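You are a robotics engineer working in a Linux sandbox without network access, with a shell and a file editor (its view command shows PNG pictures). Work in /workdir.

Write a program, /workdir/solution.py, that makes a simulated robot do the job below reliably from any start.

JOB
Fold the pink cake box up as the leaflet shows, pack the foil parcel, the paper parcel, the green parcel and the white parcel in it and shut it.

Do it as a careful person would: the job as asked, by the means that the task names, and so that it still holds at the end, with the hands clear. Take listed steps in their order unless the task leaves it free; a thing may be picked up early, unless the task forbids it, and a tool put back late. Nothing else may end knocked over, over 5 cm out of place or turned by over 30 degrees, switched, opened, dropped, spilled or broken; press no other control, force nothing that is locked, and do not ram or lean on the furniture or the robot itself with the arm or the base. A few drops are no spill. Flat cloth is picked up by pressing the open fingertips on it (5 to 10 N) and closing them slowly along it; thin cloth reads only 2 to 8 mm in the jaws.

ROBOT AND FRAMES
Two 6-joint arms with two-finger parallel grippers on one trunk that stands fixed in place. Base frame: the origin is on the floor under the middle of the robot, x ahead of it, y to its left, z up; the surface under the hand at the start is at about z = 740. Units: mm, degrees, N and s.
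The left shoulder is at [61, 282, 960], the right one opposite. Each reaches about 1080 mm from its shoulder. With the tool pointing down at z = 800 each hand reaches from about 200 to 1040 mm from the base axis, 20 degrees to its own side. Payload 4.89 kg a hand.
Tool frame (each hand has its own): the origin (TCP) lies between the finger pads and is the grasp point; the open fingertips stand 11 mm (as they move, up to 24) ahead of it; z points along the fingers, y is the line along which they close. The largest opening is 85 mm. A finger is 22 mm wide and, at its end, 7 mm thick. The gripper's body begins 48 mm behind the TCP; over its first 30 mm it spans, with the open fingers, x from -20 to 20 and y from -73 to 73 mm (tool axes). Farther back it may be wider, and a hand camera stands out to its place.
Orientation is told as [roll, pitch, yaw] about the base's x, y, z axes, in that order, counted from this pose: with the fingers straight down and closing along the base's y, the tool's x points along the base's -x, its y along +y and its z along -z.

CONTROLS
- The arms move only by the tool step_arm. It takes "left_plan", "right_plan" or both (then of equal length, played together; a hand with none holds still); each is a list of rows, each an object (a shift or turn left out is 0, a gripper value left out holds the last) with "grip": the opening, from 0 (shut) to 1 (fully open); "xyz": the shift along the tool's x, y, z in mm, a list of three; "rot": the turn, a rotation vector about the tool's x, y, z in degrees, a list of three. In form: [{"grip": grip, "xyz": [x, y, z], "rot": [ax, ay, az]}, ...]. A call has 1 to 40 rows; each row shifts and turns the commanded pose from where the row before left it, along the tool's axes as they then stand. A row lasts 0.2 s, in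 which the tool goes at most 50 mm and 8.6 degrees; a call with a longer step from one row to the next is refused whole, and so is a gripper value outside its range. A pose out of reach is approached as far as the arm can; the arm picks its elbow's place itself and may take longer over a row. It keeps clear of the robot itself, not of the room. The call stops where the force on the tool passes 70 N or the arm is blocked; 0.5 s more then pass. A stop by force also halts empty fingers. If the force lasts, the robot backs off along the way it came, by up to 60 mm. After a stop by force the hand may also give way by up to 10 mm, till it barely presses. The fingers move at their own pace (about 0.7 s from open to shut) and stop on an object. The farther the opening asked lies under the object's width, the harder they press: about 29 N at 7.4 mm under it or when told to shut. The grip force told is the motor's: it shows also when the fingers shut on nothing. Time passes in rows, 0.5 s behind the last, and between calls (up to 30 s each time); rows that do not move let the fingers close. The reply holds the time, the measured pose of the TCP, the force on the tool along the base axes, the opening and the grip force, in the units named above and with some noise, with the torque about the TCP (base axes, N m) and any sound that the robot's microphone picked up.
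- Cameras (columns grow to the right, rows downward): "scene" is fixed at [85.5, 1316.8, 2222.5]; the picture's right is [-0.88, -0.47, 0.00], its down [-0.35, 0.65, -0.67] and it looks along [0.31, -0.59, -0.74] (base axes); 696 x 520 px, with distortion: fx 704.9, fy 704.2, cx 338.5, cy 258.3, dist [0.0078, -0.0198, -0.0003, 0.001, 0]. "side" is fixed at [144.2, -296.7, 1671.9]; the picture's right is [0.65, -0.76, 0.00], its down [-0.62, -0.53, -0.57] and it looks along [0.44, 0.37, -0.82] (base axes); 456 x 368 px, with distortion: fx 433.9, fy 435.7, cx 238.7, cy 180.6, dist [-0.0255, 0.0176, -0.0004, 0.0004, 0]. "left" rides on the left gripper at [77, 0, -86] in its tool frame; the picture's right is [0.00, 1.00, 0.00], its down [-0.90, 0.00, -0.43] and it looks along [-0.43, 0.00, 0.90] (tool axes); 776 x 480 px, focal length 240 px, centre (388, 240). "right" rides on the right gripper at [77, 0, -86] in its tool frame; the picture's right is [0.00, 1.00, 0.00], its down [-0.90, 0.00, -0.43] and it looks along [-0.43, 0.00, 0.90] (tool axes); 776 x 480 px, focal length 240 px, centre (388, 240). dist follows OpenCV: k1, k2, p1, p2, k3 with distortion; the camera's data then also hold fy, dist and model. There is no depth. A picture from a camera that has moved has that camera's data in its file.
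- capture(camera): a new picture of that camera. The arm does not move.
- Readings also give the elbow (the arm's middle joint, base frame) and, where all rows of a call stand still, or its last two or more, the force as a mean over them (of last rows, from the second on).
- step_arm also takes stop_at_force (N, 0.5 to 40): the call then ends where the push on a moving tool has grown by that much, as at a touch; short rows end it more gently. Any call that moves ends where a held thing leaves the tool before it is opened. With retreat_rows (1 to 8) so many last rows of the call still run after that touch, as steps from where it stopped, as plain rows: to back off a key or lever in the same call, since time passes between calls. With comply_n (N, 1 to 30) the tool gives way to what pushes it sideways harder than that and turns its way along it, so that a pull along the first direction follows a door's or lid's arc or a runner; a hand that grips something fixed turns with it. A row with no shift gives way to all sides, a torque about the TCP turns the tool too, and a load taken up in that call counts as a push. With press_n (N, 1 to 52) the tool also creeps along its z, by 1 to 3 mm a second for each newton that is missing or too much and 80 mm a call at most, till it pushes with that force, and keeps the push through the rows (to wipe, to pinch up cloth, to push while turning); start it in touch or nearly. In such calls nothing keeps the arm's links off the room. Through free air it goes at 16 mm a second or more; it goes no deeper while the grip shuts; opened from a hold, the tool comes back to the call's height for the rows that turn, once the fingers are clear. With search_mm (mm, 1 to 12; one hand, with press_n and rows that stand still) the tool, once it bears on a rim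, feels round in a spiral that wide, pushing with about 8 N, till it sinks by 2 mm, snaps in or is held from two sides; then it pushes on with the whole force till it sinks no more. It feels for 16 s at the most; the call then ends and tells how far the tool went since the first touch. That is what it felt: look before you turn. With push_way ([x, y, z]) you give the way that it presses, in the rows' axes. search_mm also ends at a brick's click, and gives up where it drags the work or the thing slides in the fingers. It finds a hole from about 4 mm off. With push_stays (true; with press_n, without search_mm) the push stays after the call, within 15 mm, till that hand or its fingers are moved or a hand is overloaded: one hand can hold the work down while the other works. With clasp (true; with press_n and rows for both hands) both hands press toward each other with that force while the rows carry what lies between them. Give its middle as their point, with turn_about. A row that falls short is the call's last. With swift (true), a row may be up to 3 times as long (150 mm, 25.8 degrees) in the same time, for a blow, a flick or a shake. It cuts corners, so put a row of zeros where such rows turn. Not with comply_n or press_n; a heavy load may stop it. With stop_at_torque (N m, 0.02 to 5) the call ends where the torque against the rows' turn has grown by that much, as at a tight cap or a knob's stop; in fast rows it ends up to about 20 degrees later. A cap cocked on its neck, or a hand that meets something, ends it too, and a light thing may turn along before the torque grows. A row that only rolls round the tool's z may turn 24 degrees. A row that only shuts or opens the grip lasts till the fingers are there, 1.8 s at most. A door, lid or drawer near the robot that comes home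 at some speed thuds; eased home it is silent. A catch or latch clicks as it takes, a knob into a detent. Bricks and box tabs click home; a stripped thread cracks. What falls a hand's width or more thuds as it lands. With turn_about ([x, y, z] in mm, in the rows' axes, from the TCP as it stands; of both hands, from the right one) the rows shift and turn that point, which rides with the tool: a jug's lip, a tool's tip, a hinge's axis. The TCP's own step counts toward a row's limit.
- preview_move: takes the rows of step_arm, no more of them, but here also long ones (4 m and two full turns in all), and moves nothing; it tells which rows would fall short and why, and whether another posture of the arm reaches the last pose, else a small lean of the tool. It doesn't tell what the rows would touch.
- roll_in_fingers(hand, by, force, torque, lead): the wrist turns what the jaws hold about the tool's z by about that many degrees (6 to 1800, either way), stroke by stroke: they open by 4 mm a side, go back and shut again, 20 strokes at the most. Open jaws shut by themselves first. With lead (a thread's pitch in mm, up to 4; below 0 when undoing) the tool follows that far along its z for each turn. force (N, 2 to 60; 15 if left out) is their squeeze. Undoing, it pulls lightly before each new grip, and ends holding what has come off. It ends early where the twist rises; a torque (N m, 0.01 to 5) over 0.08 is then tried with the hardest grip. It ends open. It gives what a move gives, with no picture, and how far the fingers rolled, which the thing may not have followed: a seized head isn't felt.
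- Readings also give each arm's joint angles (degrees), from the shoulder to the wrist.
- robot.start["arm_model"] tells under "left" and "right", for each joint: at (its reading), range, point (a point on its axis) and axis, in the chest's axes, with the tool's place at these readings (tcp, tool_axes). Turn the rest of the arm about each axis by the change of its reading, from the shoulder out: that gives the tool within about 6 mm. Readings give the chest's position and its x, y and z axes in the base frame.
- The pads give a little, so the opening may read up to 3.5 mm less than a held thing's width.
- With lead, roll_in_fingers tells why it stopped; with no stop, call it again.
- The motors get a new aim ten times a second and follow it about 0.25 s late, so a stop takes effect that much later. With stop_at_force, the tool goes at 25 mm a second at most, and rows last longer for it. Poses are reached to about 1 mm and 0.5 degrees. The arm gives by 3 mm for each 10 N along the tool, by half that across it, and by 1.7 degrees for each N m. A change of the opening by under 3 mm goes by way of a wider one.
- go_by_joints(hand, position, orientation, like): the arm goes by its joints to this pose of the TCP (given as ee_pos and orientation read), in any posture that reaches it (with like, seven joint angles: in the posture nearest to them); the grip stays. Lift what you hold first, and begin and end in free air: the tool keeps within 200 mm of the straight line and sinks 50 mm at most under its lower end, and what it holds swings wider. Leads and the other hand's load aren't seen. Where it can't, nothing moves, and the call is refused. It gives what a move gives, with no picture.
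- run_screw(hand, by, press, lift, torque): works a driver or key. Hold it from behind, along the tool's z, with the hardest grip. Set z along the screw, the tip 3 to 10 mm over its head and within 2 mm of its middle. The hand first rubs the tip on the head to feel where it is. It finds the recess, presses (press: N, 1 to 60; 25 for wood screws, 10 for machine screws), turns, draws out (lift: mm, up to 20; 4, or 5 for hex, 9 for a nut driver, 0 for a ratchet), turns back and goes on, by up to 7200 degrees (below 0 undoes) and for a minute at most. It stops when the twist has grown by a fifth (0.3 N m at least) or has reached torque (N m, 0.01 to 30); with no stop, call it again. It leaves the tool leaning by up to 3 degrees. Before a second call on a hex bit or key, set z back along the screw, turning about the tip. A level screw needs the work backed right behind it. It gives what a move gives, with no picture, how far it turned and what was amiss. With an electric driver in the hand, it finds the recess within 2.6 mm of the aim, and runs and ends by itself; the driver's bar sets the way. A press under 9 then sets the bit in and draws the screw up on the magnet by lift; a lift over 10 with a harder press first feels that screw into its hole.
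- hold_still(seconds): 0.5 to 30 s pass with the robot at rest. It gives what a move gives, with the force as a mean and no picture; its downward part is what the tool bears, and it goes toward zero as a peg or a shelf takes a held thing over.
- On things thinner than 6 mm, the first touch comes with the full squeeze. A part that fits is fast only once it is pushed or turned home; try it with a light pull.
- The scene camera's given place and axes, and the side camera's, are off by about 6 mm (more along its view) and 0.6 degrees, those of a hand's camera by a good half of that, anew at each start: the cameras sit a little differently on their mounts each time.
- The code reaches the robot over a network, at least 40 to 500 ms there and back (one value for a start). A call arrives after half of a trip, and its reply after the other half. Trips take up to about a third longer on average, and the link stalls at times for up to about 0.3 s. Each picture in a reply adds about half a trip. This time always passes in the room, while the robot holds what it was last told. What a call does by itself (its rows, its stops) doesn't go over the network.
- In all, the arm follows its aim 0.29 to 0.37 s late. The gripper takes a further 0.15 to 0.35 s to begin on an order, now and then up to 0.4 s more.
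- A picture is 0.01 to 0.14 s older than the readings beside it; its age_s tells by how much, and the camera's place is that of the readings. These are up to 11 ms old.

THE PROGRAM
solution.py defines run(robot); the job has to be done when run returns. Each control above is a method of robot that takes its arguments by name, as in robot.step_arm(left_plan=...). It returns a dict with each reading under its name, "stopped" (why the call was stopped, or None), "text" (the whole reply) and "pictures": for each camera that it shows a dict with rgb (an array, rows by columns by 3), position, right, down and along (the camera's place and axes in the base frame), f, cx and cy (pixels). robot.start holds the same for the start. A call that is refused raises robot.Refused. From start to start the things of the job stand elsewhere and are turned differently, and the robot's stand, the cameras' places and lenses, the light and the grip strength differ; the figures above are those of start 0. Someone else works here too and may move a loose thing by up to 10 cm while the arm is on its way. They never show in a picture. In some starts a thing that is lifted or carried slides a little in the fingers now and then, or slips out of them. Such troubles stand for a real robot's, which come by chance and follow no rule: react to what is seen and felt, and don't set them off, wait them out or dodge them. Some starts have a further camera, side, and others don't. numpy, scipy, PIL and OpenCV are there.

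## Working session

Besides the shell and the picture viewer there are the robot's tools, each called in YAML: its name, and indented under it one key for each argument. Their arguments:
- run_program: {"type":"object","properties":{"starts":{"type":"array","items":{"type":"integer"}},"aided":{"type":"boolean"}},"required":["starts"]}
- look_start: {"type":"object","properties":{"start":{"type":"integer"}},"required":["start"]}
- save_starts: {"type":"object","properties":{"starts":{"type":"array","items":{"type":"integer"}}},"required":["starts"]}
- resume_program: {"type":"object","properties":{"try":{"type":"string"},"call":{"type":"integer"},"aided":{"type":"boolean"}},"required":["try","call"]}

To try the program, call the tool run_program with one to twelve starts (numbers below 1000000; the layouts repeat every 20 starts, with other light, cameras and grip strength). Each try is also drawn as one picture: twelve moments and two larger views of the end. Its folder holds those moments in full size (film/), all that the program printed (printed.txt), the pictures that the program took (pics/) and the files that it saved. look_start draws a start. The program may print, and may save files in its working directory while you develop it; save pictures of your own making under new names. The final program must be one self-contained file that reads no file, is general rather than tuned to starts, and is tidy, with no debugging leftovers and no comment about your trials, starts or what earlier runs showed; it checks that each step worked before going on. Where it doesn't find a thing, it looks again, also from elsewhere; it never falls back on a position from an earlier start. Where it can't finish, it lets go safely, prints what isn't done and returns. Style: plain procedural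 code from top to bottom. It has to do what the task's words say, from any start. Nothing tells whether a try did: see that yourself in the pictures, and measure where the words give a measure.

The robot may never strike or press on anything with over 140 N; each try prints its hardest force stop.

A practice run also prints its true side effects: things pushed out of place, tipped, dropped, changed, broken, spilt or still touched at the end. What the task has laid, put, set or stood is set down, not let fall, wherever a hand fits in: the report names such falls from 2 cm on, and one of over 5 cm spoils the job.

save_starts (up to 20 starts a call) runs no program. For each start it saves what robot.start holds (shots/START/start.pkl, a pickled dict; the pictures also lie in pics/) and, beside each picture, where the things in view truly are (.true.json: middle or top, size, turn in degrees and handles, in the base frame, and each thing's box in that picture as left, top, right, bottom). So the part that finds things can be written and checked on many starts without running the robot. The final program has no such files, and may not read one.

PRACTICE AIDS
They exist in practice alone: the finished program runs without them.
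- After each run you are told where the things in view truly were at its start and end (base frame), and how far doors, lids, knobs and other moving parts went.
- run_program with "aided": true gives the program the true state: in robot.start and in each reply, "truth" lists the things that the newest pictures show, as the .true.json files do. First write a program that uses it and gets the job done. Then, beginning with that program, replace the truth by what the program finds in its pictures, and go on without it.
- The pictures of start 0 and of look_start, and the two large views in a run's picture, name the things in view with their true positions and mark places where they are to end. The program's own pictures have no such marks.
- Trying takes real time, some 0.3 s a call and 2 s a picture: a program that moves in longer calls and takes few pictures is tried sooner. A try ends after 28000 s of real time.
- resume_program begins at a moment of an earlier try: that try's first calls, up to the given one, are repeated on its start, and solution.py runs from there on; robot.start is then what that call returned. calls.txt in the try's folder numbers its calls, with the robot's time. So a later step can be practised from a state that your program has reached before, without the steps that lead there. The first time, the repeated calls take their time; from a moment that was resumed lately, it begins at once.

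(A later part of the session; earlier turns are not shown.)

run_program:
  starts: [5,18,13,17,12,8,10,0]
  aided: true

```text
start 5: the program ran to its end; ended at 1608 s after 495 calls; force stops 0; side effects: none; picture: runs/041_start5/film.png
truly, at the start (base frame, mm): pink cake box middle [451.0, 199.0, 741.0], turned -91.0 degrees; foil parcel middle [746.0, -232.0, 754.0], turned 65.0 degrees; pink cake box inside top [455.0, 199.0, 742.0], turned -91.0 degrees; paper parcel middle [689.0, -208.0, 754.0], turned 64.0 degrees; green parcel middle [632.0, -183.0, 754.0], turned 63.0 degrees; white parcel middle [575.0, -158.0, 754.0], turned 62.0 degrees; serving tray middle [660.0, -195.0, 745.0], turned 64.0 degrees; blue dish cloth middle [640.0, -497.0, 759.0], its own corners [[735.0, -558.0, 743.0], [688.0, -466.0, 742.0], [603.0, -406.0, 741.0], [599.0, -608.0, 742.0]], 26% lying open; pink cake box back wall middle [549.0, 198.0, 741.0], turned to -0.0 degrees (shut 90.0, open 0.0); pink cake box right back ear middle [546.0, 65.0, 741.0], turned to 0.0 degrees (shut 90.0, open 0.0); pink cake box lid middle [646.0, 196.0, 741.0], turned to 0.0 degrees (shut 90.0, open 0.0); pink cake box right outer wall middle [449.0, 61.0, 741.0], turned to 0.0 degrees (shut 90.0, open 0.0); pink cake box right lid wing middle [646.0, 74.0, 741.0], turned to 0.0 degrees (shut 90.0, open 0.0); pink cake box right wall top middle [448.0, 27.0, 741.0], turned to 0.0 degrees (shut 90.0, open 0.0); pink cake box left back ear middle [550.0, 331.0, 741.0], turned to 0.0 degrees (shut 90.0, open 0.0); pink cake box right inner wall middle [448.0, -7.0, 741.0], turned to 0.0 degrees (shut 90.0, open 0.0)
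truly, at the end (base frame, mm): pink cake box middle [467.0, 146.0, 741.0], turned -78.0 degrees; foil parcel middle [454.0, 214.0, 752.0], turned 13.0 degrees; pink cake box inside top [471.0, 146.0, 742.0], turned -78.0 degrees; paper parcel middle [484.0, 67.0, 752.0], turned 11.0 degrees; green parcel middle [460.0, 175.0, 752.0], turned 12.0 degrees; white parcel middle [476.0, 123.0, 752.0], turned 13.0 degrees; pink cake box right lid wing middle [576.0, 68.0, 873.0], turned to 87.3 degrees (shut 90.0, open 0.0); pink cake box right wall top middle [488.0, 44.0, 805.0], turned to 93.0 degrees (shut 90.0, open 0.0); pink cake box right front ear middle [450.0, 36.0, 774.0], turned to 89.6 degrees (shut 90.0, open 0.0); pink cake box right outer wall middle [489.0, 42.0, 773.0], turned to 89.6 degrees (shut 90.0, open 0.0); pink cake box right inner wall middle [488.0, 47.0, 773.0], turned to 86.4 degrees (shut 90.0, open 0.0); pink cake box right back ear middle [526.0, 52.0, 773.0], turned to 89.6 degrees (shut 90.0, open 0.0); serving tray middle [660.0, -195.0, 745.0], turned 64.0 degrees; pink cake box tuck flap middle [603.0, 175.0, 936.0], turned to 55.5 degrees (shut 90.0, open 0.0)
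truly, parts that move: pink cake box back wall turns from 90 (shut) to 0 (open) degrees: -0 at the start, -0.1 to 156.8 on the way, 86.5 at the end; pink cake box right back ear turns from 90 (shut) to 0 (open) degrees: 0 at the start, -55.5 to 137.9 on the way, 89.6 at the end; pink cake box lid turns from 90 (shut) to 0 (open) degrees: 0 at the start, -57.7 to 8.2 on the way, -33.7 at the end; pink cake box right outer wall turns from 90 (shut) to 0 (open) degrees: 0 at the start, -0.6 to 90.4 on the way, 89.6 at the end; pink cake box right lid wing turns from 90 (shut) to 0 (open) degrees: 0 at the start, 0 to 146.5 on the way, 87.3 at the end; pink cake box right wall top turns from 90 (shut) to 0 (open) degrees: 0 at the start, -0.8 to 96.8 on the way, 93 at the end; pink cake box left back ear turns from 90 (shut) to 0 (open) degrees: 0 at the start, -30.3 to 138.6 on the way, 89.6 at the end; pink cake box right inner wall turns from 90 (shut) to 0 (open) degrees: 0 at the start, 0 to 123.3 on the way, 86.4 at the end
While trying to pack the green parcel: the green parcel was not found
While trying to pack the white parcel: the white parcel was not found
While trying to pack the white parcel: the white parcel was not found
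While trying to pack the white parcel: the white parcel was not found
Not done, nor what follows it: pack the white parcel

start 18: the program ran to its end; ended at 329 s after 89 calls; force stops 0; side effects: none; picture: runs/041_start18/film.png
truly, at the start (base frame, mm): pink cake box middle [545.0, 197.0, 741.0], turned 0.0 degrees; foil parcel middle [434.0, -179.0, 754.0], turned -87.0 degrees; pink cake box inside top [545.0, 201.0, 742.0], turned 0.0 degrees; paper parcel middle [496.0, -174.0, 754.0], turned -88.0 degrees; green parcel middle [558.0, -169.0, 754.0], turned -89.0 degrees; white parcel middle [620.0, -164.0, 754.0], turned -90.0 degrees; pink cake box right outer wall middle [683.0, 196.0, 741.0], turned to 0.0 degrees (shut 90.0, open 0.0); pink cake box right wall top middle [718.0, 196.0, 741.0], turned to 0.0 degrees (shut 90.0, open 0.0); pink cake box right back ear middle [679.0, 292.0, 741.0], turned to 0.0 degrees (shut 90.0, open 0.0); pink cake box right inner wall middle [751.0, 196.0, 741.0], turned to 0.0 degrees (shut 90.0, open 0.0); pink cake box right front ear middle [678.0, 99.0, 741.0], turned to -0.0 degrees (shut 90.0, open 0.0); serving tray middle [527.0, -172.0, 745.0], turned -88.0 degrees; pink cake box back wall middle [546.0, 295.0, 741.0], turned to -0.0 degrees (shut 90.0, open 0.0); pink cake box front wall middle [545.0, 99.0, 741.0], turned to 0.0 degrees (shut 90.0, open 0.0); pink cake box right lid wing middle [668.0, 393.0, 741.0], turned to 0.0 degrees (shut 90.0, open 0.0); pink cake box lid middle [546.0, 391.0, 741.0], turned to 0.0 degrees (shut 90.0, open 0.0)
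truly, at the end (base frame, mm): pink cake box middle [483.0, 259.0, 751.0], turned -107.0 degrees; foil parcel middle [434.0, -179.0, 754.0], turned -87.0 degrees; pink cake box inside top [487.0, 258.0, 751.0], turned -107.0 degrees; paper parcel middle [496.0, -174.0, 754.0], turned -88.0 degrees; green parcel middle [558.0, -169.0, 754.0], turned -89.0 degrees; white parcel middle [620.0, -164.0, 754.0], turned -90.0 degrees; serving tray middle [527.0, -172.0, 745.0], turned -88.0 degrees; pink cake box left front ear middle [456.0, 406.0, 791.0], turned to -7.3 degrees (shut 90.0, open 0.0); pink cake box left inner wall middle [543.0, 457.0, 751.0], turned to -0.0 degrees (shut 90.0, open 0.0); pink cake box right inner wall middle [423.0, 62.0, 751.0], turned to -0.0 degrees (shut 90.0, open 0.0); cake box leaflet middle [760.0, 593.0, 873.0], turned -77.0 degrees; pink cake box left wall top middle [533.0, 424.0, 751.0], turned to 0.0 degrees (shut 90.0, open 0.0); pink cake box right wall top middle [433.0, 94.0, 751.0], turned to -0.0 degrees (shut 90.0, open 0.0); pink cake box left outer wall middle [523.0, 391.0, 751.0], turned to 0.1 degrees (shut 90.0, open 0.0)
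truly, parts that move: pink cake box right outer wall turns from 90 (shut) to 0 (open) degrees: 0 at the start, 0 to 0.1 on the way, 0.1 at the end; pink cake box right wall top turns from 90 (shut) to 0 (open) degrees: 0 at the start, 0 to 0 on the way, -0 at the end; pink cake box right back ear turns from 90 (shut) to 0 (open) degrees: 0 at the start, 0 to 0.1 on the way, 0.1 at the end; pink cake box right inner wall turns from 90 (shut) to 0 (open) degrees: 0 at the start, 0 to 0 on the way, -0 at the end; pink cake box right front ear turns from 90 (shut) to 0 (open) degrees: -0 at the start, -18.2 to -0 on the way, -7.3 at the end; pink cake box back wall turns from 90 (shut) to 0 (open) degrees: -0 at the start, -0.3 to 10.1 on the way, 10.1 at the end; pink cake box front wall turns from 90 (shut) to 0 (open) degrees: 0 at the start, 0 to 148.6 on the way, 82.4 at the end; pink cake box right lid wing turns from 90 (shut) to 0 (open) degrees: 0 at the start, 0 to 59.6 on the way, 37.3 at the end
Not done, nor what follows it: the box was not found again

start 13: the program ran to its end; ended at 404 s after 112 calls; force stops 0; side effects: cb tray was pushed out of place; picture: runs/041_start13/film.png
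truly, at the start (base frame, mm): pink cake box middle [422.0, 107.0, 741.0], turned -124.0 degrees; foil parcel middle [492.0, -184.0, 756.0], turned -96.0 degrees; pink cake box inside top [426.0, 105.0, 742.0], turned -124.0 degrees; paper parcel middle [554.0, -188.0, 756.0], turned -97.0 degrees; green parcel middle [616.0, -193.0, 755.0], turned -98.0 degrees; white parcel middle [678.0, -197.0, 755.0], turned -99.0 degrees; serving tray middle [585.0, -191.0, 747.0], turned -97.0 degrees; pink cake box left back ear middle [577.0, 163.0, 741.0], turned to -0.0 degrees (shut 90.0, open 0.0); pink cake box back wall middle [503.0, 52.0, 741.0], turned to 0.0 degrees (shut 90.0, open 0.0); blue dish cloth middle [590.0, -547.0, 759.0], its own corners [[685.0, -608.0, 743.0], [638.0, -516.0, 742.0], [553.0, -456.0, 741.0], [549.0, -658.0, 742.0]], 26% lying open; pink cake box left outer wall middle [500.0, 221.0, 741.0], turned to -0.0 degrees (shut 90.0, open 0.0); pink cake box left lid wing middle [654.0, 97.0, 741.0], turned to -0.0 degrees (shut 90.0, open 0.0); pink cake box left wall top middle [519.0, 250.0, 741.0], turned to 0.0 degrees (shut 90.0, open 0.0); pink cake box lid middle [583.0, -2.0, 741.0], turned to -0.1 degrees (shut 90.0, open 0.0); pink cake box left inner wall middle [538.0, 278.0, 741.0], turned to 0.0 degrees (shut 90.0, open 0.0); pink cake box left front ear middle [417.0, 272.0, 741.0], turned to -0.0 degrees (shut 90.0, open 0.0)
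truly, at the end (base frame, mm): pink cake box middle [471.0, 222.0, 741.0], turned -115.0 degrees; foil parcel middle [574.0, -36.0, 756.0], turned -133.0 degrees; pink cake box inside top [475.0, 221.0, 742.0], turned -115.0 degrees; paper parcel middle [621.0, -77.0, 756.0], turned -134.0 degrees; green parcel middle [668.0, -118.0, 755.0], turned -135.0 degrees; white parcel middle [714.0, -158.0, 755.0], turned -137.0 degrees; pink cake box left front ear middle [461.0, 374.0, 770.0], turned to -6.5 degrees (shut 90.0, open 0.0); pink cake box right inner wall middle [382.0, 36.0, 741.0], turned to -0.0 degrees (shut 90.0, open 0.0); serving tray middle [644.0, -98.0, 747.0], turned -134.0 degrees
truly, parts that move: pink cake box left back ear turns from 90 (shut) to 0 (open) degrees: -0 at the start, -0 to 0.1 on the way, 0.1 at the end; pink cake box back wall turns from 90 (shut) to 0 (open) degrees: 0 at the start, -0.3 to 0.2 on the way, 0.1 at the end; pink cake box left outer wall turns from 90 (shut) to 0 (open) degrees: -0 at the start, -0 to 0.1 on the way, 0 at the end; pink cake box left lid wing turns from 90 (shut) to 0 (open) degrees: -0 at the start, -0 to 0.2 on the way, 0.2 at the end; pink cake box left wall top turns from 90 (shut) to 0 (open) degrees: 0 at the start, 0 to 0.1 on the way, 0.1 at the end; pink cake box lid turns from 90 (shut) to 0 (open) degrees: -0.1 at the start, -0.3 to 0.1 on the way, -0.1 at the end; pink cake box left inner wall turns from 90 (shut) to 0 (open) degrees: 0 at the start, 0 to 0 on the way, 0 at the end; pink cake box left front ear turns from 90 (shut) to 0 (open) degrees: -0 at the start, -17.5 to -0 on the way, -6.5 at the end
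While trying to fold the back wall: the finger did not get under the wing
While trying to fold the back wall: the finger did not get under the wing
While trying to fold the back wall: the finger did not get under the wing
Not done, nor what follows it: fold the back wall

start 17: the program ran to its end; ended at 65 s after 22 calls; force stops 0; side effects: none; picture: runs/041_start17/film.png
truly, at the start (base frame, mm): pink cake box middle [409.0, 170.0, 741.0], turned -107.0 degrees; foil parcel middle [410.0, -280.0, 754.0], turned -52.0 degrees; pink cake box inside top [413.0, 169.0, 742.0], turned -107.0 degrees; paper parcel middle [458.0, -241.0, 754.0], turned -53.0 degrees; green parcel middle [506.0, -201.0, 754.0], turned -54.0 degrees; white parcel middle [554.0, -162.0, 754.0], turned -55.0 degrees; blue dish cloth middle [640.0, -597.0, 759.0], its own corners [[735.0, -658.0, 743.0], [688.0, -566.0, 742.0], [603.0, -506.0, 741.0], [599.0, -708.0, 742.0]], 26% lying open; pink cake box lid middle [596.0, 115.0, 741.0], turned to 0.0 degrees (shut 90.0, open 0.0); pink cake box back wall middle [503.0, 142.0, 741.0], turned to -0.0 degrees (shut 90.0, open 0.0); serving tray middle [482.0, -221.0, 745.0], turned -53.0 degrees; pink cake box right lid wing middle [563.0, -3.0, 741.0], turned to 0.0 degrees (shut 90.0, open 0.0); pink cake box right back ear middle [463.0, 15.0, 741.0], turned to 0.0 degrees (shut 90.0, open 0.0); pink cake box tuck flap middle [686.0, 88.0, 741.0], turned to -0.0 degrees (shut 90.0, open 0.0); pink cake box left lid wing middle [632.0, 231.0, 741.0], turned to 0.0 degrees (shut 90.0, open 0.0); pink cake box left back ear middle [539.0, 270.0, 741.0], turned to 0.0 degrees (shut 90.0, open 0.0); red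 tea towel middle [408.0, -602.0, 758.0], its own corners [[400.0, -703.0, 741.0], [349.0, -589.0, 743.0], [368.0, -503.0, 745.0], [514.0, -594.0, 741.0]], 21% lying open
truly, at the end (base frame, mm): pink cake box middle [411.0, 170.0, 741.0], turned -106.0 degrees; foil parcel middle [410.0, -280.0, 754.0], turned -52.0 degrees; pink cake box inside top [414.0, 169.0, 742.0], turned -106.0 degrees; paper parcel middle [458.0, -241.0, 754.0], turned -53.0 degrees; green parcel middle [506.0, -201.0, 754.0], turned -54.0 degrees; white parcel middle [554.0, -162.0, 754.0], turned -55.0 degrees; serving tray middle [482.0, -221.0, 745.0], turned -53.0 degrees; pink cake box right inner wall middle [352.0, -27.0, 741.0], turned to -0.0 degrees (shut 90.0, open 0.0); pink cake box right back ear middle [465.0, 15.0, 741.0], turned to 0.0 degrees (shut 90.0, open 0.0); pink cake box right wall top middle [362.0, 5.0, 741.0], turned to -0.0 degrees (shut 90.0, open 0.0); pink cake box right lid wing middle [565.0, -2.0, 741.0], turned to 0.0 degrees (shut 90.0, open 0.0); pink cake box right outer wall middle [371.0, 38.0, 741.0], turned to 0.0 degrees (shut 90.0, open 0.0)
truly, parts that move: pink cake box lid turns from 90 (shut) to 0 (open) degrees: 0 at the start, 0 to 0 on the way, -0 at the end; pink cake box back wall turns from 90 (shut) to 0 (open) degrees: -0 at the start, -0 to -0 on the way, 0 at the end; pink cake box right lid wing turns from 90 (shut) to 0 (open) degrees: 0 at the start, 0 to 0 on the way, 0 at the end; pink cake box right back ear turns from 90 (shut) to 0 (open) degrees: 0 at the start, 0 to 0 on the way, 0 at the end; pink cake box tuck flap turns from 90 (shut) to 0 (open) degrees: -0 at the start, -0 to -0 on the way, -0 at the end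; pink cake box left lid wing turns from 90 (shut) to 0 (open) degrees: 0 at the start, 0 to 0 on the way, 0 at the end; pink cake box left back ear turns from 90 (shut) to 0 (open) degrees: 0 at the start, 0 to 0 on the way, 0 at the end; pink cake box right outer wall turns from 90 (shut) to 0 (open) degrees: 0 at the start, 0 to 0 on the way, 0 at the end
While trying to lift the front wall: the table was not felt
Not done, nor what follows it: lift the front wall: the right hand was stopped: out of reach

start 12: the program ran to its end; ended at 55 s after 21 calls; force stops 0; side effects: none; picture: runs/041_start12/film.png
truly, at the start (base frame, mm): pink cake box middle [512.0, 260.0, 741.0], turned -121.0 degrees; foil parcel middle [760.0, -190.0, 754.0], turned 54.0 degrees; pink cake box inside top [515.0, 258.0, 742.0], turned -121.0 degrees; paper parcel middle [708.0, -155.0, 754.0], turned 53.0 degrees; green parcel middle [657.0, -120.0, 754.0], turned 52.0 degrees; white parcel middle [606.0, -85.0, 754.0], turned 51.0 degrees; pink cake box left outer wall middle [582.0, 379.0, 741.0], turned to 0.0 degrees (shut 90.0, open 0.0); pink cake box left wall top middle [600.0, 408.0, 741.0], turned to 0.0 degrees (shut 90.0, open 0.0); pink cake box left front ear middle [497.0, 424.0, 741.0], turned to -0.0 degrees (shut 90.0, open 0.0); pink cake box left back ear middle [663.0, 325.0, 741.0], turned to 0.0 degrees (shut 90.0, open 0.0); pink cake box left inner wall middle [617.0, 437.0, 741.0], turned to 0.0 degrees (shut 90.0, open 0.0); pink cake box front wall middle [428.0, 310.0, 741.0], turned to 0.0 degrees (shut 90.0, open 0.0); pink cake box back wall middle [596.0, 210.0, 741.0], turned to -0.0 degrees (shut 90.0, open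 0.0); pink cake box left lid wing middle [743.0, 264.0, 741.0], turned to 0.0 degrees (shut 90.0, open 0.0); pink cake box lid middle [679.0, 161.0, 741.0], turned to 0.0 degrees (shut 90.0, open 0.0); pink cake box right outer wall middle [441.0, 141.0, 741.0], turned to 0.0 degrees (shut 90.0, open 0.0)
truly, at the end (base frame, mm): pink cake box middle [514.0, 260.0, 741.0], turned -121.0 degrees; foil parcel middle [760.0, -190.0, 754.0], turned 54.0 degrees; pink cake box inside top [517.0, 258.0, 742.0], turned -121.0 degrees; paper parcel middle [708.0, -155.0, 754.0], turned 53.0 degrees; green parcel middle [657.0, -120.0, 754.0], turned 52.0 degrees; white parcel middle [606.0, -85.0, 754.0], turned 51.0 degrees; pink cake box left front ear middle [499.0, 424.0, 741.0], turned to 0.0 degrees (shut 90.0, open 0.0); serving tray middle [683.0, -137.0, 745.0], turned 53.0 degrees; red tea towel middle [458.0, -452.0, 758.0], its own corners [[450.0, -553.0, 741.0], [399.0, -440.0, 743.0], [418.0, -353.0, 745.0], [564.0, -444.0, 741.0]], 21% lying open; pink cake box right inner wall middle [409.0, 83.0, 741.0], turned to -0.0 degrees (shut 90.0, open 0.0)
truly, parts that move: pink cake box left outer wall turns from 90 (shut) to 0 (open) degrees: 0 at the start, 0 to 0 on the way, 0 at the end; pink cake box left wall top turns from 90 (shut) to 0 (open) degrees: 0 at the start, 0 to 0 on the way, 0 at the end; pink cake box left front ear turns from 90 (shut) to 0 (open) degrees: -0 at the start, -0 to -0 on the way, 0 at the end; pink cake box left back ear turns from 90 (shut) to 0 (open) degrees: 0 at the start, 0 to 0 on the way, 0 at the end; pink cake box left inner wall turns from 90 (shut) to 0 (open) degrees: 0 at the start, 0 to 0 on the way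, 0 at the end; pink cake box front wall turns from 90 (shut) to 0 (open) degrees: 0 at the start, 0 to 0 on the way, 0 at the end; pink cake box back wall turns from 90 (shut) to 0 (open) degrees: -0 at the start, -0 to -0 on the way, 0 at the end; pink cake box left lid wing turns from 90 (shut) to 0 (open) degrees: 0 at the start, 0 to 0 on the way, 0 at the end
While trying to lift the front wall: the right hand was stopped: out of reach
Not done, nor what follows it: lift the front wall: the right hand was stopped: out of reach

start 8: the program ran to its end; ended at 758 s after 215 calls; force stops 0; side effects: none; picture: runs/041_start8/film.png
truly, at the start (base frame, mm): pink cake box middle [494.0, 174.0, 741.0], turned -88.0 degrees; foil parcel middle [523.0, -333.0, 754.0], turned -21.0 degrees; pink cake box inside top [498.0, 174.0, 742.0], turned -88.0 degrees; paper parcel middle [543.0, -274.0, 754.0], turned -22.0 degrees; green parcel middle [564.0, -215.0, 754.0], turned -23.0 degrees; white parcel middle [584.0, -157.0, 754.0], turned -24.0 degrees; serving tray middle [554.0, -245.0, 745.0], turned -22.0 degrees; pink cake box back wall middle [592.0, 177.0, 741.0], turned to -0.0 degrees (shut 90.0, open 0.0); pink cake box lid middle [689.0, 181.0, 741.0], turned to 0.0 degrees (shut 90.0, open 0.0); pink cake box right back ear middle [595.0, 44.0, 741.0], turned to 0.0 degrees (shut 90.0, open 0.0); pink cake box right lid wing middle [696.0, 59.0, 741.0], turned to 0.0 degrees (shut 90.0, open 0.0); pink cake box right outer wall middle [499.0, 36.0, 741.0], turned to 0.0 degrees (shut 90.0, open 0.0); pink cake box left back ear middle [586.0, 310.0, 741.0], turned to 0.0 degrees (shut 90.0, open 0.0); pink cake box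 left lid wing middle [687.0, 303.0, 741.0], turned to 0.0 degrees (shut 90.0, open 0.0); pink cake box tuck flap middle [783.0, 184.0, 741.0], turned to -0.0 degrees (shut 90.0, open 0.0); blue dish cloth middle [640.0, -548.0, 759.0], its own corners [[735.0, -609.0, 743.0], [688.0, -517.0, 742.0], [603.0, -457.0, 741.0], [598.0, -658.0, 742.0]], 26% lying open
truly, at the end (base frame, mm): pink cake box middle [388.0, 293.0, 798.0], turned -99.0 degrees; foil parcel middle [523.0, -333.0, 754.0], turned -21.0 degrees; pink cake box inside top [391.0, 293.0, 795.0], turned -99.0 degrees; paper parcel middle [543.0, -274.0, 754.0], turned -22.0 degrees; green parcel middle [564.0, -215.0, 754.0], turned -23.0 degrees; white parcel middle [584.0, -157.0, 754.0], turned -24.0 degrees; pink cake box left inner wall middle [481.0, 444.0, 837.0], turned to 25.3 degrees (shut 90.0, open 0.0); pink cake box left wall top middle [452.0, 437.0, 822.0], turned to 0.8 degrees (shut 90.0, open 0.0); pink cake box left front ear middle [413.0, 397.0, 849.0], turned to 84.0 degrees (shut 90.0, open 0.0); serving tray middle [554.0, -245.0, 745.0], turned -22.0 degrees; pink cake box left outer wall middle [427.0, 417.0, 809.0], turned to 46.0 degrees (shut 90.0, open 0.0); pink cake box left back ear middle [453.0, 392.0, 780.0], turned to 82.0 degrees (shut 90.0, open 0.0); pink cake box right wall top middle [411.0, 142.0, 824.0], turned to 35.1 degrees (shut 90.0, open 0.0); pink cake box front wall middle [381.0, 294.0, 874.0], turned to 83.9 degrees (shut 90.0, open 0.0); pink cake box right inner wall middle [427.0, 170.0, 830.0], turned to 74.0 degrees (shut 90.0, open 0.0); pink cake box right front ear middle [381.0, 187.0, 849.0], turned to 86.2 degrees (shut 90.0, open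 0.0)
truly, parts that move: pink cake box back wall turns from 90 (shut) to 0 (open) degrees: -0 at the start, -0.1 to 159.4 on the way, 83.2 at the end; pink cake box lid turns from 90 (shut) to 0 (open) degrees: 0 at the start, -60 to 7.5 on the way, -31 at the end; pink cake box right back ear turns from 90 (shut) to 0 (open) degrees: 0 at the start, -64.8 to 140 on the way, 83.4 at the end; pink cake box right lid wing turns from 90 (shut) to 0 (open) degrees: 0 at the start, 0 to 52 on the way, 22.4 at the end; pink cake box right outer wall turns from 90 (shut) to 0 (open) degrees: 0 at the start, -0.1 to 90.4 on the way, 52.1 at the end; pink cake box left back ear turns from 90 (shut) to 0 (open) degrees: 0 at the start, -36.4 to 139 on the way, 82 at the end; pink cake box left lid wing turns from 90 (shut) to 0 (open) degrees: 0 at the start, 0 to 0.1 on the way, 0 at the end; pink cake box tuck flap turns from 90 (shut) to 0 (open) degrees: -0 at the start, -0.8 to 1 on the way, 1 at the end
Not done, nor what follows it: the box was not found again

start 10: the program ran to its end; ended at 811 s after 239 calls; force stops 0; side effects: none; picture: runs/041_start10/film.png
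truly, at the start (base frame, mm): pink cake box middle [551.0, 243.0, 741.0], turned 35.0 degrees; foil parcel middle [584.0, -204.0, 754.0], turned -6.0 degrees; pink cake box inside top [549.0, 247.0, 742.0], turned 35.0 degrees; paper parcel middle [589.0, -143.0, 754.0], turned -7.0 degrees; green parcel middle [593.0, -81.0, 754.0], turned -8.0 degrees; white parcel middle [598.0, -19.0, 754.0], turned -9.0 degrees; serving tray middle [591.0, -112.0, 745.0], turned -7.0 degrees; pink cake box back wall middle [495.0, 324.0, 741.0], turned to -0.0 degrees (shut 90.0, open 0.0); pink cake box left outer wall middle [438.0, 165.0, 741.0], turned to 0.0 degrees (shut 90.0, open 0.0); pink cake box left back ear middle [387.0, 247.0, 741.0], turned to 0.0 degrees (shut 90.0, open 0.0); pink cake box front wall middle [607.0, 163.0, 741.0], turned to 0.0 degrees (shut 90.0, open 0.0); pink cake box left wall top middle [409.0, 145.0, 741.0], turned to 0.0 degrees (shut 90.0, open 0.0); pink cake box left front ear middle [497.0, 88.0, 741.0], turned to -0.0 degrees (shut 90.0, open 0.0); pink cake box left inner wall middle [382.0, 126.0, 741.0], turned to 0.0 degrees (shut 90.0, open 0.0); pink cake box right outer wall middle [664.0, 322.0, 741.0], turned to 0.0 degrees (shut 90.0, open 0.0); pink cake box lid middle [440.0, 404.0, 741.0], turned to 0.0 degrees (shut 90.0, open 0.0)
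truly, at the end (base frame, mm): pink cake box middle [407.0, 191.0, 801.0], turned -82.0 degrees; foil parcel middle [583.0, -208.0, 754.0], turned -4.0 degrees; pink cake box inside top [410.0, 192.0, 797.0], turned -82.0 degrees; paper parcel middle [586.0, -146.0, 754.0], turned -6.0 degrees; green parcel middle [589.0, -84.0, 754.0], turned -6.0 degrees; white parcel middle [592.0, -22.0, 754.0], turned -8.0 degrees; pink cake box right front ear middle [435.0, 91.0, 850.0], turned to 89.5 degrees (shut 90.0, open 0.0); pink cake box right wall top middle [479.0, 97.0, 827.0], turned to 92.6 degrees (shut 90.0, open 0.0); serving tray middle [587.0, -116.0, 745.0], turned -5.0 degrees; pink cake box right outer wall middle [451.0, 90.0, 814.0], turned to 89.6 degrees (shut 90.0, open 0.0); pink cake box right inner wall middle [450.0, 96.0, 814.0], turned to 86.7 degrees (shut 90.0, open 0.0); red tea towel middle [408.0, -402.0, 758.0], its own corners [[400.0, -503.0, 741.0], [349.0, -390.0, 743.0], [368.0, -303.0, 745.0], [514.0, -394.0, 741.0]], 21% lying open; pink cake box left wall top middle [434.0, 343.0, 822.0], turned to 31.1 degrees (shut 90.0, open 0.0); pink cake box right back ear middle [467.0, 95.0, 779.0], turned to 89.5 degrees (shut 90.0, open 0.0); pink cake box front wall middle [407.0, 191.0, 876.0], turned to 85.3 degrees (shut 90.0, open 0.0); pink cake box left inner wall middle [450.0, 316.0, 828.0], turned to 76.1 degrees (shut 90.0, open 0.0)
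truly, parts that move: pink cake box back wall turns from 90 (shut) to 0 (open) degrees: -0 at the start, -0.1 to 156.3 on the way, 85.3 at the end; pink cake box left outer wall turns from 90 (shut) to 0 (open) degrees: 0 at the start, -0.1 to 90.4 on the way, 88.2 at the end; pink cake box left back ear turns from 90 (shut) to 0 (open) degrees: 0 at the start, -29 to 139.4 on the way, 89.4 at the end; pink cake box front wall turns from 90 (shut) to 0 (open) degrees: 0 at the start, 0 to 148.7 on the way, 85.3 at the end; pink cake box left wall top turns from 90 (shut) to 0 (open) degrees: 0 at the start, -0.6 to 57.3 on the way, 31.1 at the end; pink cake box left front ear turns from 90 (shut) to 0 (open) degrees: -0 at the start, -18.6 to 140.8 on the way, 89.4 at the end; pink cake box left inner wall turns from 90 (shut) to 0 (open) degrees: 0 at the start, 0 to 131.7 on the way, 76.1 at the end; pink cake box right outer wall turns from 90 (shut) to 0 (open) degrees: 0 at the start, -0.3 to 90.4 on the way, 89.6 at the end
Not done, nor what follows it: lock the left wall: the left hand was stopped: out of reach

start 0: the program ran to its end; ended at 503 s after 132 calls; force stops 0; side effects: none; picture: runs/041_start0/film.png
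truly, at the start (base frame, mm): pink cake box middle [616.0, 230.0, 741.0], turned -99.0 degrees; foil parcel middle [575.0, -91.0, 754.0], turned 163.0 degrees; pink cake box inside top [620.0, 230.0, 742.0], turned -99.0 degrees; paper parcel middle [559.0, -150.0, 754.0], turned 162.0 degrees; green parcel middle [542.0, -210.0, 754.0], turned 161.0 degrees; white parcel middle [526.0, -270.0, 754.0], turned 160.0 degrees; pink cake box left outer wall middle [637.0, 367.0, 741.0], turned to 0.0 degrees (shut 90.0, open 0.0); pink cake box left wall top middle [642.0, 401.0, 741.0], turned to 0.0 degrees (shut 90.0, open 0.0); pink cake box back wall middle [713.0, 215.0, 741.0], turned to -0.0 degrees (shut 90.0, open 0.0); pink cake box left back ear middle [731.0, 347.0, 741.0], turned to 0.0 degrees (shut 90.0, open 0.0); pink cake box front wall middle [519.0, 245.0, 741.0], turned to 0.0 degrees (shut 90.0, open 0.0); pink cake box left front ear middle [541.0, 376.0, 741.0], turned to -0.0 degrees (shut 90.0, open 0.0); pink cake box left inner wall middle [647.0, 434.0, 741.0], turned to 0.0 degrees (shut 90.0, open 0.0); pink cake box lid middle [808.0, 201.0, 741.0], turned to 0.0 degrees (shut 90.0, open 0.0); pink cake box left lid wing middle [829.0, 321.0, 741.0], turned to 0.0 degrees (shut 90.0, open 0.0); pink cake box right outer wall middle [595.0, 94.0, 741.0], turned to 0.0 degrees (shut 90.0, open 0.0)
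truly, at the end (base frame, mm): pink cake box middle [502.0, 246.0, 741.0], turned -100.0 degrees; foil parcel middle [575.0, -91.0, 754.0], turned 163.0 degrees; pink cake box inside top [506.0, 246.0, 742.0], turned -100.0 degrees; paper parcel middle [559.0, -150.0, 754.0], turned 162.0 degrees; green parcel middle [542.0, -210.0, 754.0], turned 161.0 degrees; white parcel middle [526.0, -270.0, 754.0], turned 160.0 degrees; serving tray middle [550.0, -180.0, 745.0], turned 162.0 degrees; pink cake box right inner wall middle [466.0, 44.0, 741.0], turned to -0.0 degrees (shut 90.0, open 0.0); pink cake box left front ear middle [452.0, 390.0, 770.0], turned to -8.4 degrees (shut 90.0, open 0.0); pink cake box left inner wall middle [538.0, 449.0, 741.0], turned to -0.0 degrees (shut 90.0, open 0.0); pink cake box right wall top middle [472.0, 77.0, 741.0], turned to -0.0 degrees (shut 90.0, open 0.0); pink cake box left wall top middle [533.0, 416.0, 741.0], turned to -0.0 degrees (shut 90.0, open 0.0)
truly, parts that move: pink cake box left outer wall turns from 90 (shut) to 0 (open) degrees: 0 at the start, 0 to 0 on the way, 0 at the end; pink cake box left wall top turns from 90 (shut) to 0 (open) degrees: 0 at the start, 0 to 0 on the way, -0 at the end; pink cake box back wall turns from 90 (shut) to 0 (open) degrees: -0 at the start, -0.1 to -0 on the way, 0 at the end; pink cake box left back ear turns from 90 (shut) to 0 (open) degrees: 0 at the start, 0 to 0.1 on the way, 0 at the end; pink cake box front wall turns from 90 (shut) to 0 (open) degrees: 0 at the start, 0 to 149.3 on the way, 81 at the end; pink cake box left front ear turns from 90 (shut) to 0 (open) degrees: -0 at the start, -20.1 to -0 on the way, -8.4 at the end; pink cake box left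 inner wall turns from 90 (shut) to 0 (open) degrees: 0 at the start, 0 to 0 on the way, -0 at the end; pink cake box lid turns from 90 (shut) to 0 (open) degrees: 0 at the start, 0 to 0.1 on the way, -0 at the end
Not done, nor what follows it: fold the back wall
```

```bash
cd /workdir; for r in runs/041*; do echo $r $(head -1 $r/log.txt) $(tail -1 $r/log.txt | cut -c1-12); done; cat runs/041_start17/log.txt runs/041_start12/log.txt | cut -c1-200
```

```text
runs/041_start0 BEGIN 18:05:55 end t1194 BW
runs/041_start10 BEGIN 18:05:56 end t1774 BW
runs/041_start12 BEGIN 18:05:54 end t107 BW=
runs/041_start13 BEGIN 18:07:04 end t929 BW=
runs/041_start17 BEGIN 18:07:01 end t116 BW=
runs/041_start18 BEGIN 18:07:06 end t699 BW=
runs/041_start5 BEGIN 18:06:57 end t2540 BW
runs/041_start8 BEGIN 18:05:55 end t1712 BW
BEGIN 18:07:01
1 l[443 660 349] F[0 0 0] f[ 410 -280   14]-52 g[ 506 -201   14]-54 p[ 458 -241   14]-53 w[ 554 -162   14]-55 box[409 170 741 -17]
11 == survey [408.2 170.  -16.3] err[-0.5 -0.3  0.2]  share0.89 cpu2.0 
#1 call 11 t52 s31 slide the blank away from the table edge 2mm0.2 2mm0.3
#2 call 11 t52 s31 lift the front wall 2mm0.2 2mm0.3
  act
12 l[ 46 -56  17] F[ 0 -1 -1] 
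13 l[ 46 -56   7] F[1 1 1] TOUCH 
14 l[ 46 -56   6] F[-4  0 27] 
15 r[-150  -54    8] F[ 0 -1 -1] 
16 r[-146  -54   -5] F[ 0 -1  0] 
PRINT While trying to lift the front wall: the table was not felt
17 l[ 82 -29  63] F[0 0 0] box[411 170 741 -16]
18 l[100 -13  96] F[0 0 0] right hand out of reach, approached as far as the arm can: row 5 (row 5: the arm would meet the other arm; short by 30.0 mm and 0.0 degrees) 
19 r[-148  -55  169] F[ 0 -1  0] right hand out of reach, approached as far as the arm can: row 1 (row 1: the arm would meet the other arm; short by 34.0 mm and 0.0 degrees) 
19 == look [408.2 170.  -16.3]  share0.89 cpu0.0 
PRINT Not done, nor what follows it: lift the front wall: the right hand was stopped: out of reach
20 l[118   1 128] F[ 0  0 -1] right hand out of reach, approached as far as the arm can: row 1 (row 1: the arm would meet the other arm; short by 39.0 mm and 0.0 degrees) 
end t116 BW=0 FLAP=-0 FW=0 LBE=0 LFE=0 LOW=0 LWT=-0 LW=0 LID=-0 RBE=0 RFE=0 RIW=-0 ROW=0 RWT=-0 RW=0
BEGIN 18:05:54
1 l[439 659 349] F[0 0 0] f[ 760 -190   14]54 g[ 657 -120   14]52 p[ 708 -155   14]53 w[606 -85  14]51 box[512 260 741 -31]
11 == survey [512.6 260.5 -30.6] err[0.9 0.5 0.1]  share0.88 cpu2.1 
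#1 call 11 t54 s28 slide the blank away from the table edge 2mm0.2 1mm0.2
#2 call 11 t54 s28 lift the front wall 2mm0.2 1mm0.2
  act
12 l[ 49 -56  16] F[ 0  0 -1] 
13 l[ 45 -55   8] F[1 0 1] TOUCH 
14 l[ 46 -55   6] F[-3 -5 32] 
15 r[ -61 -154  160] F[-1 -1  0] right hand out of reach, approached as far as the arm can: row 10 (row 10: the arm would meet the other arm; short by 12.0 mm and 1.0 degrees) 
PRINT While trying to lift the front wall: the right hand was stopped: out of reach
16 l[ 83 -25  62] F[ 0 -1  0] box[514 260 741 -31]
17 l[ 82 -25  62] F[0 1 0] right hand out of reach, approached as far as the arm can: row 1 (row 1: the arm would meet the other arm; short by 26.0 mm and 0.0 degrees) 
18 r[ -61 -154  176] F[-1  1  0] right hand out of reach, approached as far as the arm can: row 1 (row 1: the arm would meet the other arm; short by 33.0 mm and 0.0 degrees) 
18 == look [512.6 260.5 -30.6]  share0.88 cpu0.0 
PRINT Not done, nor what follows it: lift the front wall: the right hand was stopped: out of reach
19 l[ 87 -21  70] F[-1 -1  0] left hand out of reach, approached as far as the arm can: row 1 (row 1: the arm would meet the other arm; short by 31.0 mm and 0.0 degrees) right hand out of reach, appro
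end t107 BW=0 FLAP=-0 FW=0 LBE=0 LFE=0 LIW=0 LOW=0 LWT=0 LW=0 LID=-0 RBE=0 RFE=0 RIW=-0 ROW=0 RWT=-0 RW=0
```

```bash
cd /workdir; sed -n '/^#5/,$p' runs/041_start18/log.txt | cut -c1-200 | head -50; echo =========== 0;  sed -n '/^#3/,$p' runs/041_start0/log.txt | cut -c1-200 | head -60
```

```text
#5 call 43 t362 s155 lift the right wing 1mm0.1 4mm0.3
  act
44 l[212 -16  13] F[ 0 -1  0] 
45 l[211 -15   5] F[0 0 1] TOUCH 
46 l[211 -15   3] F[-7 -1 29] 
47 r[ 215 -172   13] F[0 0 0] 
48 r[ 214 -171    0] F[1 0 1] TOUCH 
49 r[ 214 -164    0] F[ 1 -3  2] TOUCH 
50 r[ 215 -163    0] F[  0 -11   3] 
51 r[ 215 -158   22] F[  2 -11   3] RW=23 box[487 245 741 -20]
52 r[ 215 -135   41] F[ 0 -2  1] RW=60
53 r[ 211 -195   41] F[ 0 -1  0] RW=27
54 l[198   6  67] F[0 0 0] 
59 == look [485.6 244.9 -20. ] err[-0.6 -0.6  0.1] RW=29/27 share0.79 cpu0.5 
#6 call 59 t476 s207 fold the back wall 3mm0.1 1mm0.5
  act
60 l[-37   0  17] F[-1 -2 10] 
61 l[-37   0  17] F[0 0 0] TOUCH 
62 l[-35   1  16] F[-1 -1 21] 
63 r[ 209 -189   40] F[ 0 -1  0] 
64 r[ 210 -181    9] F[1 1 0] 
65 r[ 210 -140   11] F[ 0 -1  0] RW=35
66 r[108 -95 144] F[-1  0  0] BW=10 box[485 256 741 -16]
67 r[ 66 -50  54] F[0 0 0] 
68 r[ 16 -49  23] F[0 1 0] 
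70 r[124 -60  39] F[0 1 0] 
71 r[ 131 -213   59] F[0 0 0] 
72 l[-56  28  71] F[0 1 0] FW=82 box[483 259 751 -17]
88 == look [485.6 244.9 -20. ] err[  2.4 -14.3  -3. ] FW=90/82 BW=85/10 LID=-31/-2 LBE=-32/0 RBE=-32/0 RW=29/37 share0.16 cpu10.5 
PRINT Not done, nor what follows it: the box was not found again
end t699 BW=10 FLAP=0 FW=82 LBE=0 LFE=-7 LIW=-0 LOW=0 LWT=0 LW=0 LID=-2 RBE=0 RFE=-7 RIW=-0 ROW=0 RWT=-0 RW=37
=========== 0
#3 call 31 t206 s91 fold the front wall 3mm0.1 5mm0.2
  act
32 r[-82 -40  40] F[ 0  0 -1] 
33 r[-81 -40  30] F[-1 -1  8] w1.9 FW=90 box[605 233 741  -8]
34 r[-167  -44   30] F[ 2 -1  5] w1.9 box[502 242 741 -10]
35 r[-40 -40  17] F[ 0  1 10] w1.9 FW=148 LFE=-8 RFE=-8
37 r[-65 -39  30] F[-1  0  6] w1.9 FW=90
38 r[-66 -39  33] F[-1  0  0] w42.2 
43 == look [500.3 241.1 -10.1] err[-0.7  0.1  0.3] FW=90/89 share0.86 cpu0.4 
#4 call 43 t370 s146 move the box to where the hands can work on it 1mm0.1 4mm0.4
#5 call 43 t370 s146 lift the right wing 1mm0.1 4mm0.4
  act
44 l[214 -16  14] F[ 0  0 -1] 
45 l[212 -15   4] F[ 0 -1  2] TOUCH 
46 l[212 -15   3] F[-6 -1 28] 
47 r[ 204 -174    4] F[ 0 -1  0] 
48 r[ 207 -172    0] F[-1 -1  3] TOUCH 
49 r[ 206 -165    0] F[-1 -2  2] TOUCH 
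50 r[ 207 -165    0] F[ -2 -13   5] 
51 r[ 208 -159   21] F[  0 -13   4] RW=23
52 r[ 207 -135   41] F[ 0 -2  1] RW=61
53 r[ 212 -195   41] F[ 0  0 -1] RW=28
54 l[199   6  67] F[0 0 0] 
59 == look [501.2 242.3  -9.9] err[-0.6 -0.2  0.2] RW=29/28 share0.88 cpu0.5 
#6 call 59 t479 s194 fold the back wall 3mm0.4 3mm0.6
  act
60 l[-37  -4  17] F[-1  0 10] 
61 l[-36  -3  17] F[1 0 0] TOUCH 
62 l[-37  -2   5] F[-4 -1 27] FW=82
63 r[ 210 -188   41] F[ 0 -1  0] 
64 r[ 210 -176   13] F[0 0 0] 
65 r[ 211 -137   13] F[ 0 -1  0] RW=40
66 r[109 -93 146] F[-1 -1  0] RW=56
67 r[ 68 -46  58] F[ 0  0 -1] 
68 r[ 18 -45  26] F[ 0 -1  0] 
70 r[125 -56  44] F[1 0 0] 
71 r[ 135 -210   60] F[ 0  0 -1] 
72 l[-57  23  70] F[0 0 1] 
77 == look [501.5 242.8  -9.8] err[-0.2 -0.7  0.3] BW=7/-0 LID=-9/-0 LBE=-32/0 RBE=-32/0 RW=29/56 share0.75 cpu0.9 
  act
78 l[-35   3  18] F[0 0 0] 
79 l[-34   1   6] F[-1  0  1] TOUCH 
80 l[-34   1   4] F[-2 -2 24] 
81 r[ 214 -186   39] F[ 1  0 -1] 
82 r[ 211 -175    9] F[0 1 0] 
83 r[ 212 -136   10] F[1 0 0] 
84 r[111 -91 143] F[ 0  0 -1] box[502 244 741 -10]
85 r[ 68 -46  53] F[0 0 0] 
86 r[ 18 -46  24] F[0 0 0] 
88 r[125 -56  42] F[1 1 0] 
89 r[ 135 -211   59] F[ 1 -1  0] 
90 l[-55  28  71] F[0 0 2] 
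95 == look [501.6 243.7  -9.8] err[-0.4 -0.6  0.1] BW=7/0 LID=-9/-0 LBE=-32/0 RBE=-32/0 RW=29/59 share0.75 cpu0.9 
  act
96 l[-36  -2  12] F[0 0 1] 
97 l[-36  -1   6] F[1 0 2] TOUCH 
98 l[-36  -1   4] F[-2 -2 24] 
99 r[ 211 -189   40] F[ 0 -1 -1] 
100 r[ 209 -177    9] F[0 0 0] 
101 r[ 210 -135   13] F[0 0 0] 
```

```bash
cd /workdir; sed -n '/^#11/,$p' runs/041_start8/log.txt | cut -c1-230 | head -70; echo =========== 10;  sed -n '/^#12/,$p' runs/041_start10/log.txt | cut -c1-230 | head -70
```

```text
#11 call 155 t1427 s570 raise the right wall 2mm0.6 3mm0.4
  act
156 l[-5 27 14] F[0 1 0] 
157 l[-5 25  3] F[0 0 1] TOUCH 
158 l[-5 26  2] F[-5 -1 26] 
159 r[  -8 -261    9] F[1 0 0] 
160 r[  -8 -257    0] F[-1  1  1] TOUCH 
161 r[  -7 -257    0] F[0 0 1] TOUCH 
162 r[  -7 -247    0] F[ -1 -10   2] 
163 r[  -6 -241   25] F[  0 -11   4] RIW=12 RWT=10
164 r[  -6 -215   55] F[ 0 -5  8] RIW=52
166 r[ -10 -269   45] F[-1  1 -1] RIW=26 RWT=0
167 r[  -8 -255    8] F[0 0 0] 
168 r[  -6 -216    9] F[ 0 -1  1] RIW=29
169 r[  -7 -117   49] F[ 1 -1  0] RBE=89 RFE=89 RIW=26 ROW=87
171 r[  -6 -258   89] F[0 0 0] RFE=86
172 l[-4 50 69] F[0 1 0] 
173 l[ 75  -2 303] F[0 0 0] RBE=83
175 l[-69 380 350] F[0 0 0] ROW=48
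177 == look [510.5 282.6   0.1] err[-0.5 -0.3  0.1] LBE=89/83 RFE=96/86 RBE=90/83 ROW=51/48 share0.93 cpu0.7 
#12 call 177 t1546 s646 lock the right wall 1mm0.5 3mm0.3
  act
178 l[-6 22 13] F[ 0 -1 -1] 
179 l[-5 23  3] F[ 1 -1  1] TOUCH 
180 l[-5 23  2] F[-4  0 28] 
181 r[  -2 -237   95] F[-1 -1  0] w76.0 
182 r[  -2 -228   69] F[0 0 0] w76.0 
183 r[  0 -85  47] F[0 1 1] w73.2 RBE=89 RFE=89 RIW=78 ROW=87 RWT=13
184 r[ -1 -88  24] F[-1  1  1] w46.5 RIW=125 ROW=90 RWT=9
185 l[ -6  62 117] F[0 0 1] 
186 r[  0 -96  19] F[0 0 0] w14.6 RWT=43 box[511 285 743   0]
187 r[   1 -100   23] F[ 1  0 -1] w11.4 SLIP RWT=48
188 r[  -1 -103   27] F[0 0 0] w11.5 box[511 280 745   0]
189 r[   0 -103   27] F[ 0 -1  0] w5.9 RWT=54 box[510 283 746   0]
190 l[  33 -101   78] F[1 0 0] LID=-34
191 l[  35 -101   70] F[ 1 -1  0] TOUCH 
192 l[  36 -101   69] F[-9  2 34] BW=84
193 l[  36 -101   69] F[-9  1 41] RWT=57
194 l[  36 -101   67] F[-12   1  50] RIW=114 RWT=66 box[512 282 744   0]
195 l[ 35 -70 107] F[ 0 -1  0] box[510 283 745   0]
197 r[  -1 -103   27] F[0 1 1] w28.3 RIW=106 RWT=50 box[510 275 741   1]
198 r[ -51 -103   92] F[0 0 0] w28.3 RIW=102 RWT=47 box[465 265 777  -7]
199 l[ 76  -2 303] F[0 0 0] RIW=74 RWT=35 box[388 293 798  -9]
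201 l[-66 377 352] F[0 0 0] RBE=83 ROW=52
203 l[-66 377 352] F[0 0 0] LOW=46
214 == look [510.5 282.6   0.1] err[122.8 -10.4   8.7] LFE=91/84 LBE=89/82 LOW=52/46 RBE=90/83 ROW=90/52 RWT=90/35 RIW=90/74 share0.32 cpu10.1 
PRINT Not done, nor what follows it: the box was not found again
end t1712 BW=83 FLAP=1 FW=84 LBE=82 LFE=84 LIW=25 LOW=46 LWT=1 LW=0 LID=-31 RBE=83 RFE=86 RIW=74 ROW=52 RWT=35 RW=22
=========== 10
#12 call 179 t1517 s653 lock the right wall 9mm1.7 7mm1.1
  act
180 l[-2 25 13] F[ 0  0 -1] 
181 l[-1 26  3] F[1 0 1] TOUCH 
182 l[-1 26  2] F[-6 -2 28] 
183 r[   0 -240   91] F[1 0 0] w76.1 box[513 291 741  -5]
184 r[  -2 -230   67] F[ 0 -1  1] w76.1 
185 r[ -3 -86  44] F[0 0 2] w73.0 RBE=89 RIW=79 ROW=88 RWT=13
186 r[ -3 -89  26] F[3 2 4] w47.3 RFE=90 RIW=117 RWT=17
187 l[ -4  62 118] F[0 1 1] 
188 r[ -3 -98  18] F[ 1 -1  0] w20.9 RWT=44 box[512 289 742  -4]
189 r[  -4 -102   25] F[-1  0 -1] w10.9 FW=83 RIW=124 RWT=50
190 r[  -4 -102   25] F[0 0 0] w6.3 RWT=55 box[511 291 742  -4]
191 l[ 40 -99  76] F[0 0 0] BW=83
192 l[ 40 -98  69] F[0 0 1] TOUCH 
193 l[ 40 -98  66] F[-8  0 30] RIW=107 RWT=73
194 l[ 40 -97  65] F[-11   0  41] heard: click, click RIW=89 RWT=91
195 l[ 35 -71 111] F[1 1 0] 
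197 r[  -5 -102   26] F[ 0  0 -1] w27.8 
198 r[ -52 -102   90] F[0 0 0] w27.8 
203 == look [512.6 289.8  -3.5] err[ 0.6 -1.4 -0.1] ROW=90/90 share0.91 cpu0.7 
#13 call 203 t1606 s716 move the box to where the hands can work on it 13mm1.7 9mm1.5
  act
204 r[ -17 -101   43] F[-1  0  0] w42.0 
205 r[ -16 -101   40] F[1 0 0] w6.6 box[510 293 741  -2]
206 r[   2 -182   41] F[-1  0 -1] w6.6 box[516 211 742   1]
207 r[ -17 -102   43] F[0 0 0] w28.3 
208 r[ -44 -104  117] F[ 0 -1  0] w28.3 
213 == look [517.1 209.3   1.2] err[ 1.2 -2.3 -0. ]  share0.93 cpu0.8 
#14 call 213 t1648 s746 lock the left wall 14mm1.7 8mm1.5
  act
214 r[ -8 -24  11] F[0 1 0] 
215 r[ -8 -23   8] F[0 0 1] TOUCH 
216 r[ -7 -23   4] F[ 0  3 21] 
217 l[ -4 240  96] F[-1  1  0] w76.2 
218 l[ -3 230  72] F[ 0 -1  0] w76.2 
219 l[-2 88 46] F[0 0 1] w73.4 LBE=89 LFE=89 LIW=79 LOW=86 LWT=13
220 l[-1 91 26] F[0 0 2] w46.1 LIW=124
221 r[ -6 -63 115] F[ 0  0 -1] LIW=128 LWT=9 box[516 208 741   1]
222 l[ 0 99 21] F[0 0 0] w15.4 LIW=132 LOW=90 LWT=36 box[517 210 742   1]
223 l[ -1 103  28] F[0 0 0] w10.9 LIW=128 LWT=45
224 l[ -1 103  28] F[0 1 0] w6.1 LWT=53
225 r[ 33 102  79] F[0 0 0] LID=-29
226 r[ 32 102  70] F[0 1 2] TOUCH 
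227 r[ 32 103  68] F[-6 -5 35] 
228 r[ 33 103  68] F[-8 -7 45] LIW=124 box[519 209 742   2]
229 r[ 33 104  68] F[-9 -7 53] LWT=57
230 r[36 70 97] F[0 1 0] 
232 l[ -2 102  28] F[ 0 -1  0] w27.9 LIW=113 LWT=43 box[517 216 741   1]
233 l[-52 101  88] F[0 0 0] w28.7 LIW=110 LWT=40 box[471 224 775   8]
234 l[-53 101  90] F[ 0 -1 -1] w28.7 left hand out of reach, approached as far as the arm can: row 5 (row 5: the arm would meet the robot's body; short by 38.0 mm and 0.0 degrees) box[469 225 776   8]
236 l[-54 101  96] F[0 0 0] w28.7 left hand out of reach, approached as far as the arm can: row 1 (row 1: the arm would meet the robot's body; short by 33.0 mm and 0.0 degrees) box[467 225 779   8]
236 == look [517.1 209.3   1.2]  share0.93 cpu0.0 
PRINT Not done, nor what follows it: lock the left wall: the left hand was stopped: out of reach
237 l[-54 101  96] F[ 0  0 -1] w28.7 left hand out of reach, approached as far as the arm can: row 1 (row 1: the arm would meet the robot's body; short by 41.0 mm and 0.0 degrees) 
238 l[-65 453 352] F[1 0 0] LIW=76 LWT=31 box[407 191 801   8]
end t1774 BW=85 FLAP=-0 FW=85 LBE=89 LFE=89 LIW=76 LOW=88 LWT=31 LW=0 LID=-29 RBE=90 RFE=90 RIW=87 ROW=90 RWT=93 RW=28
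```

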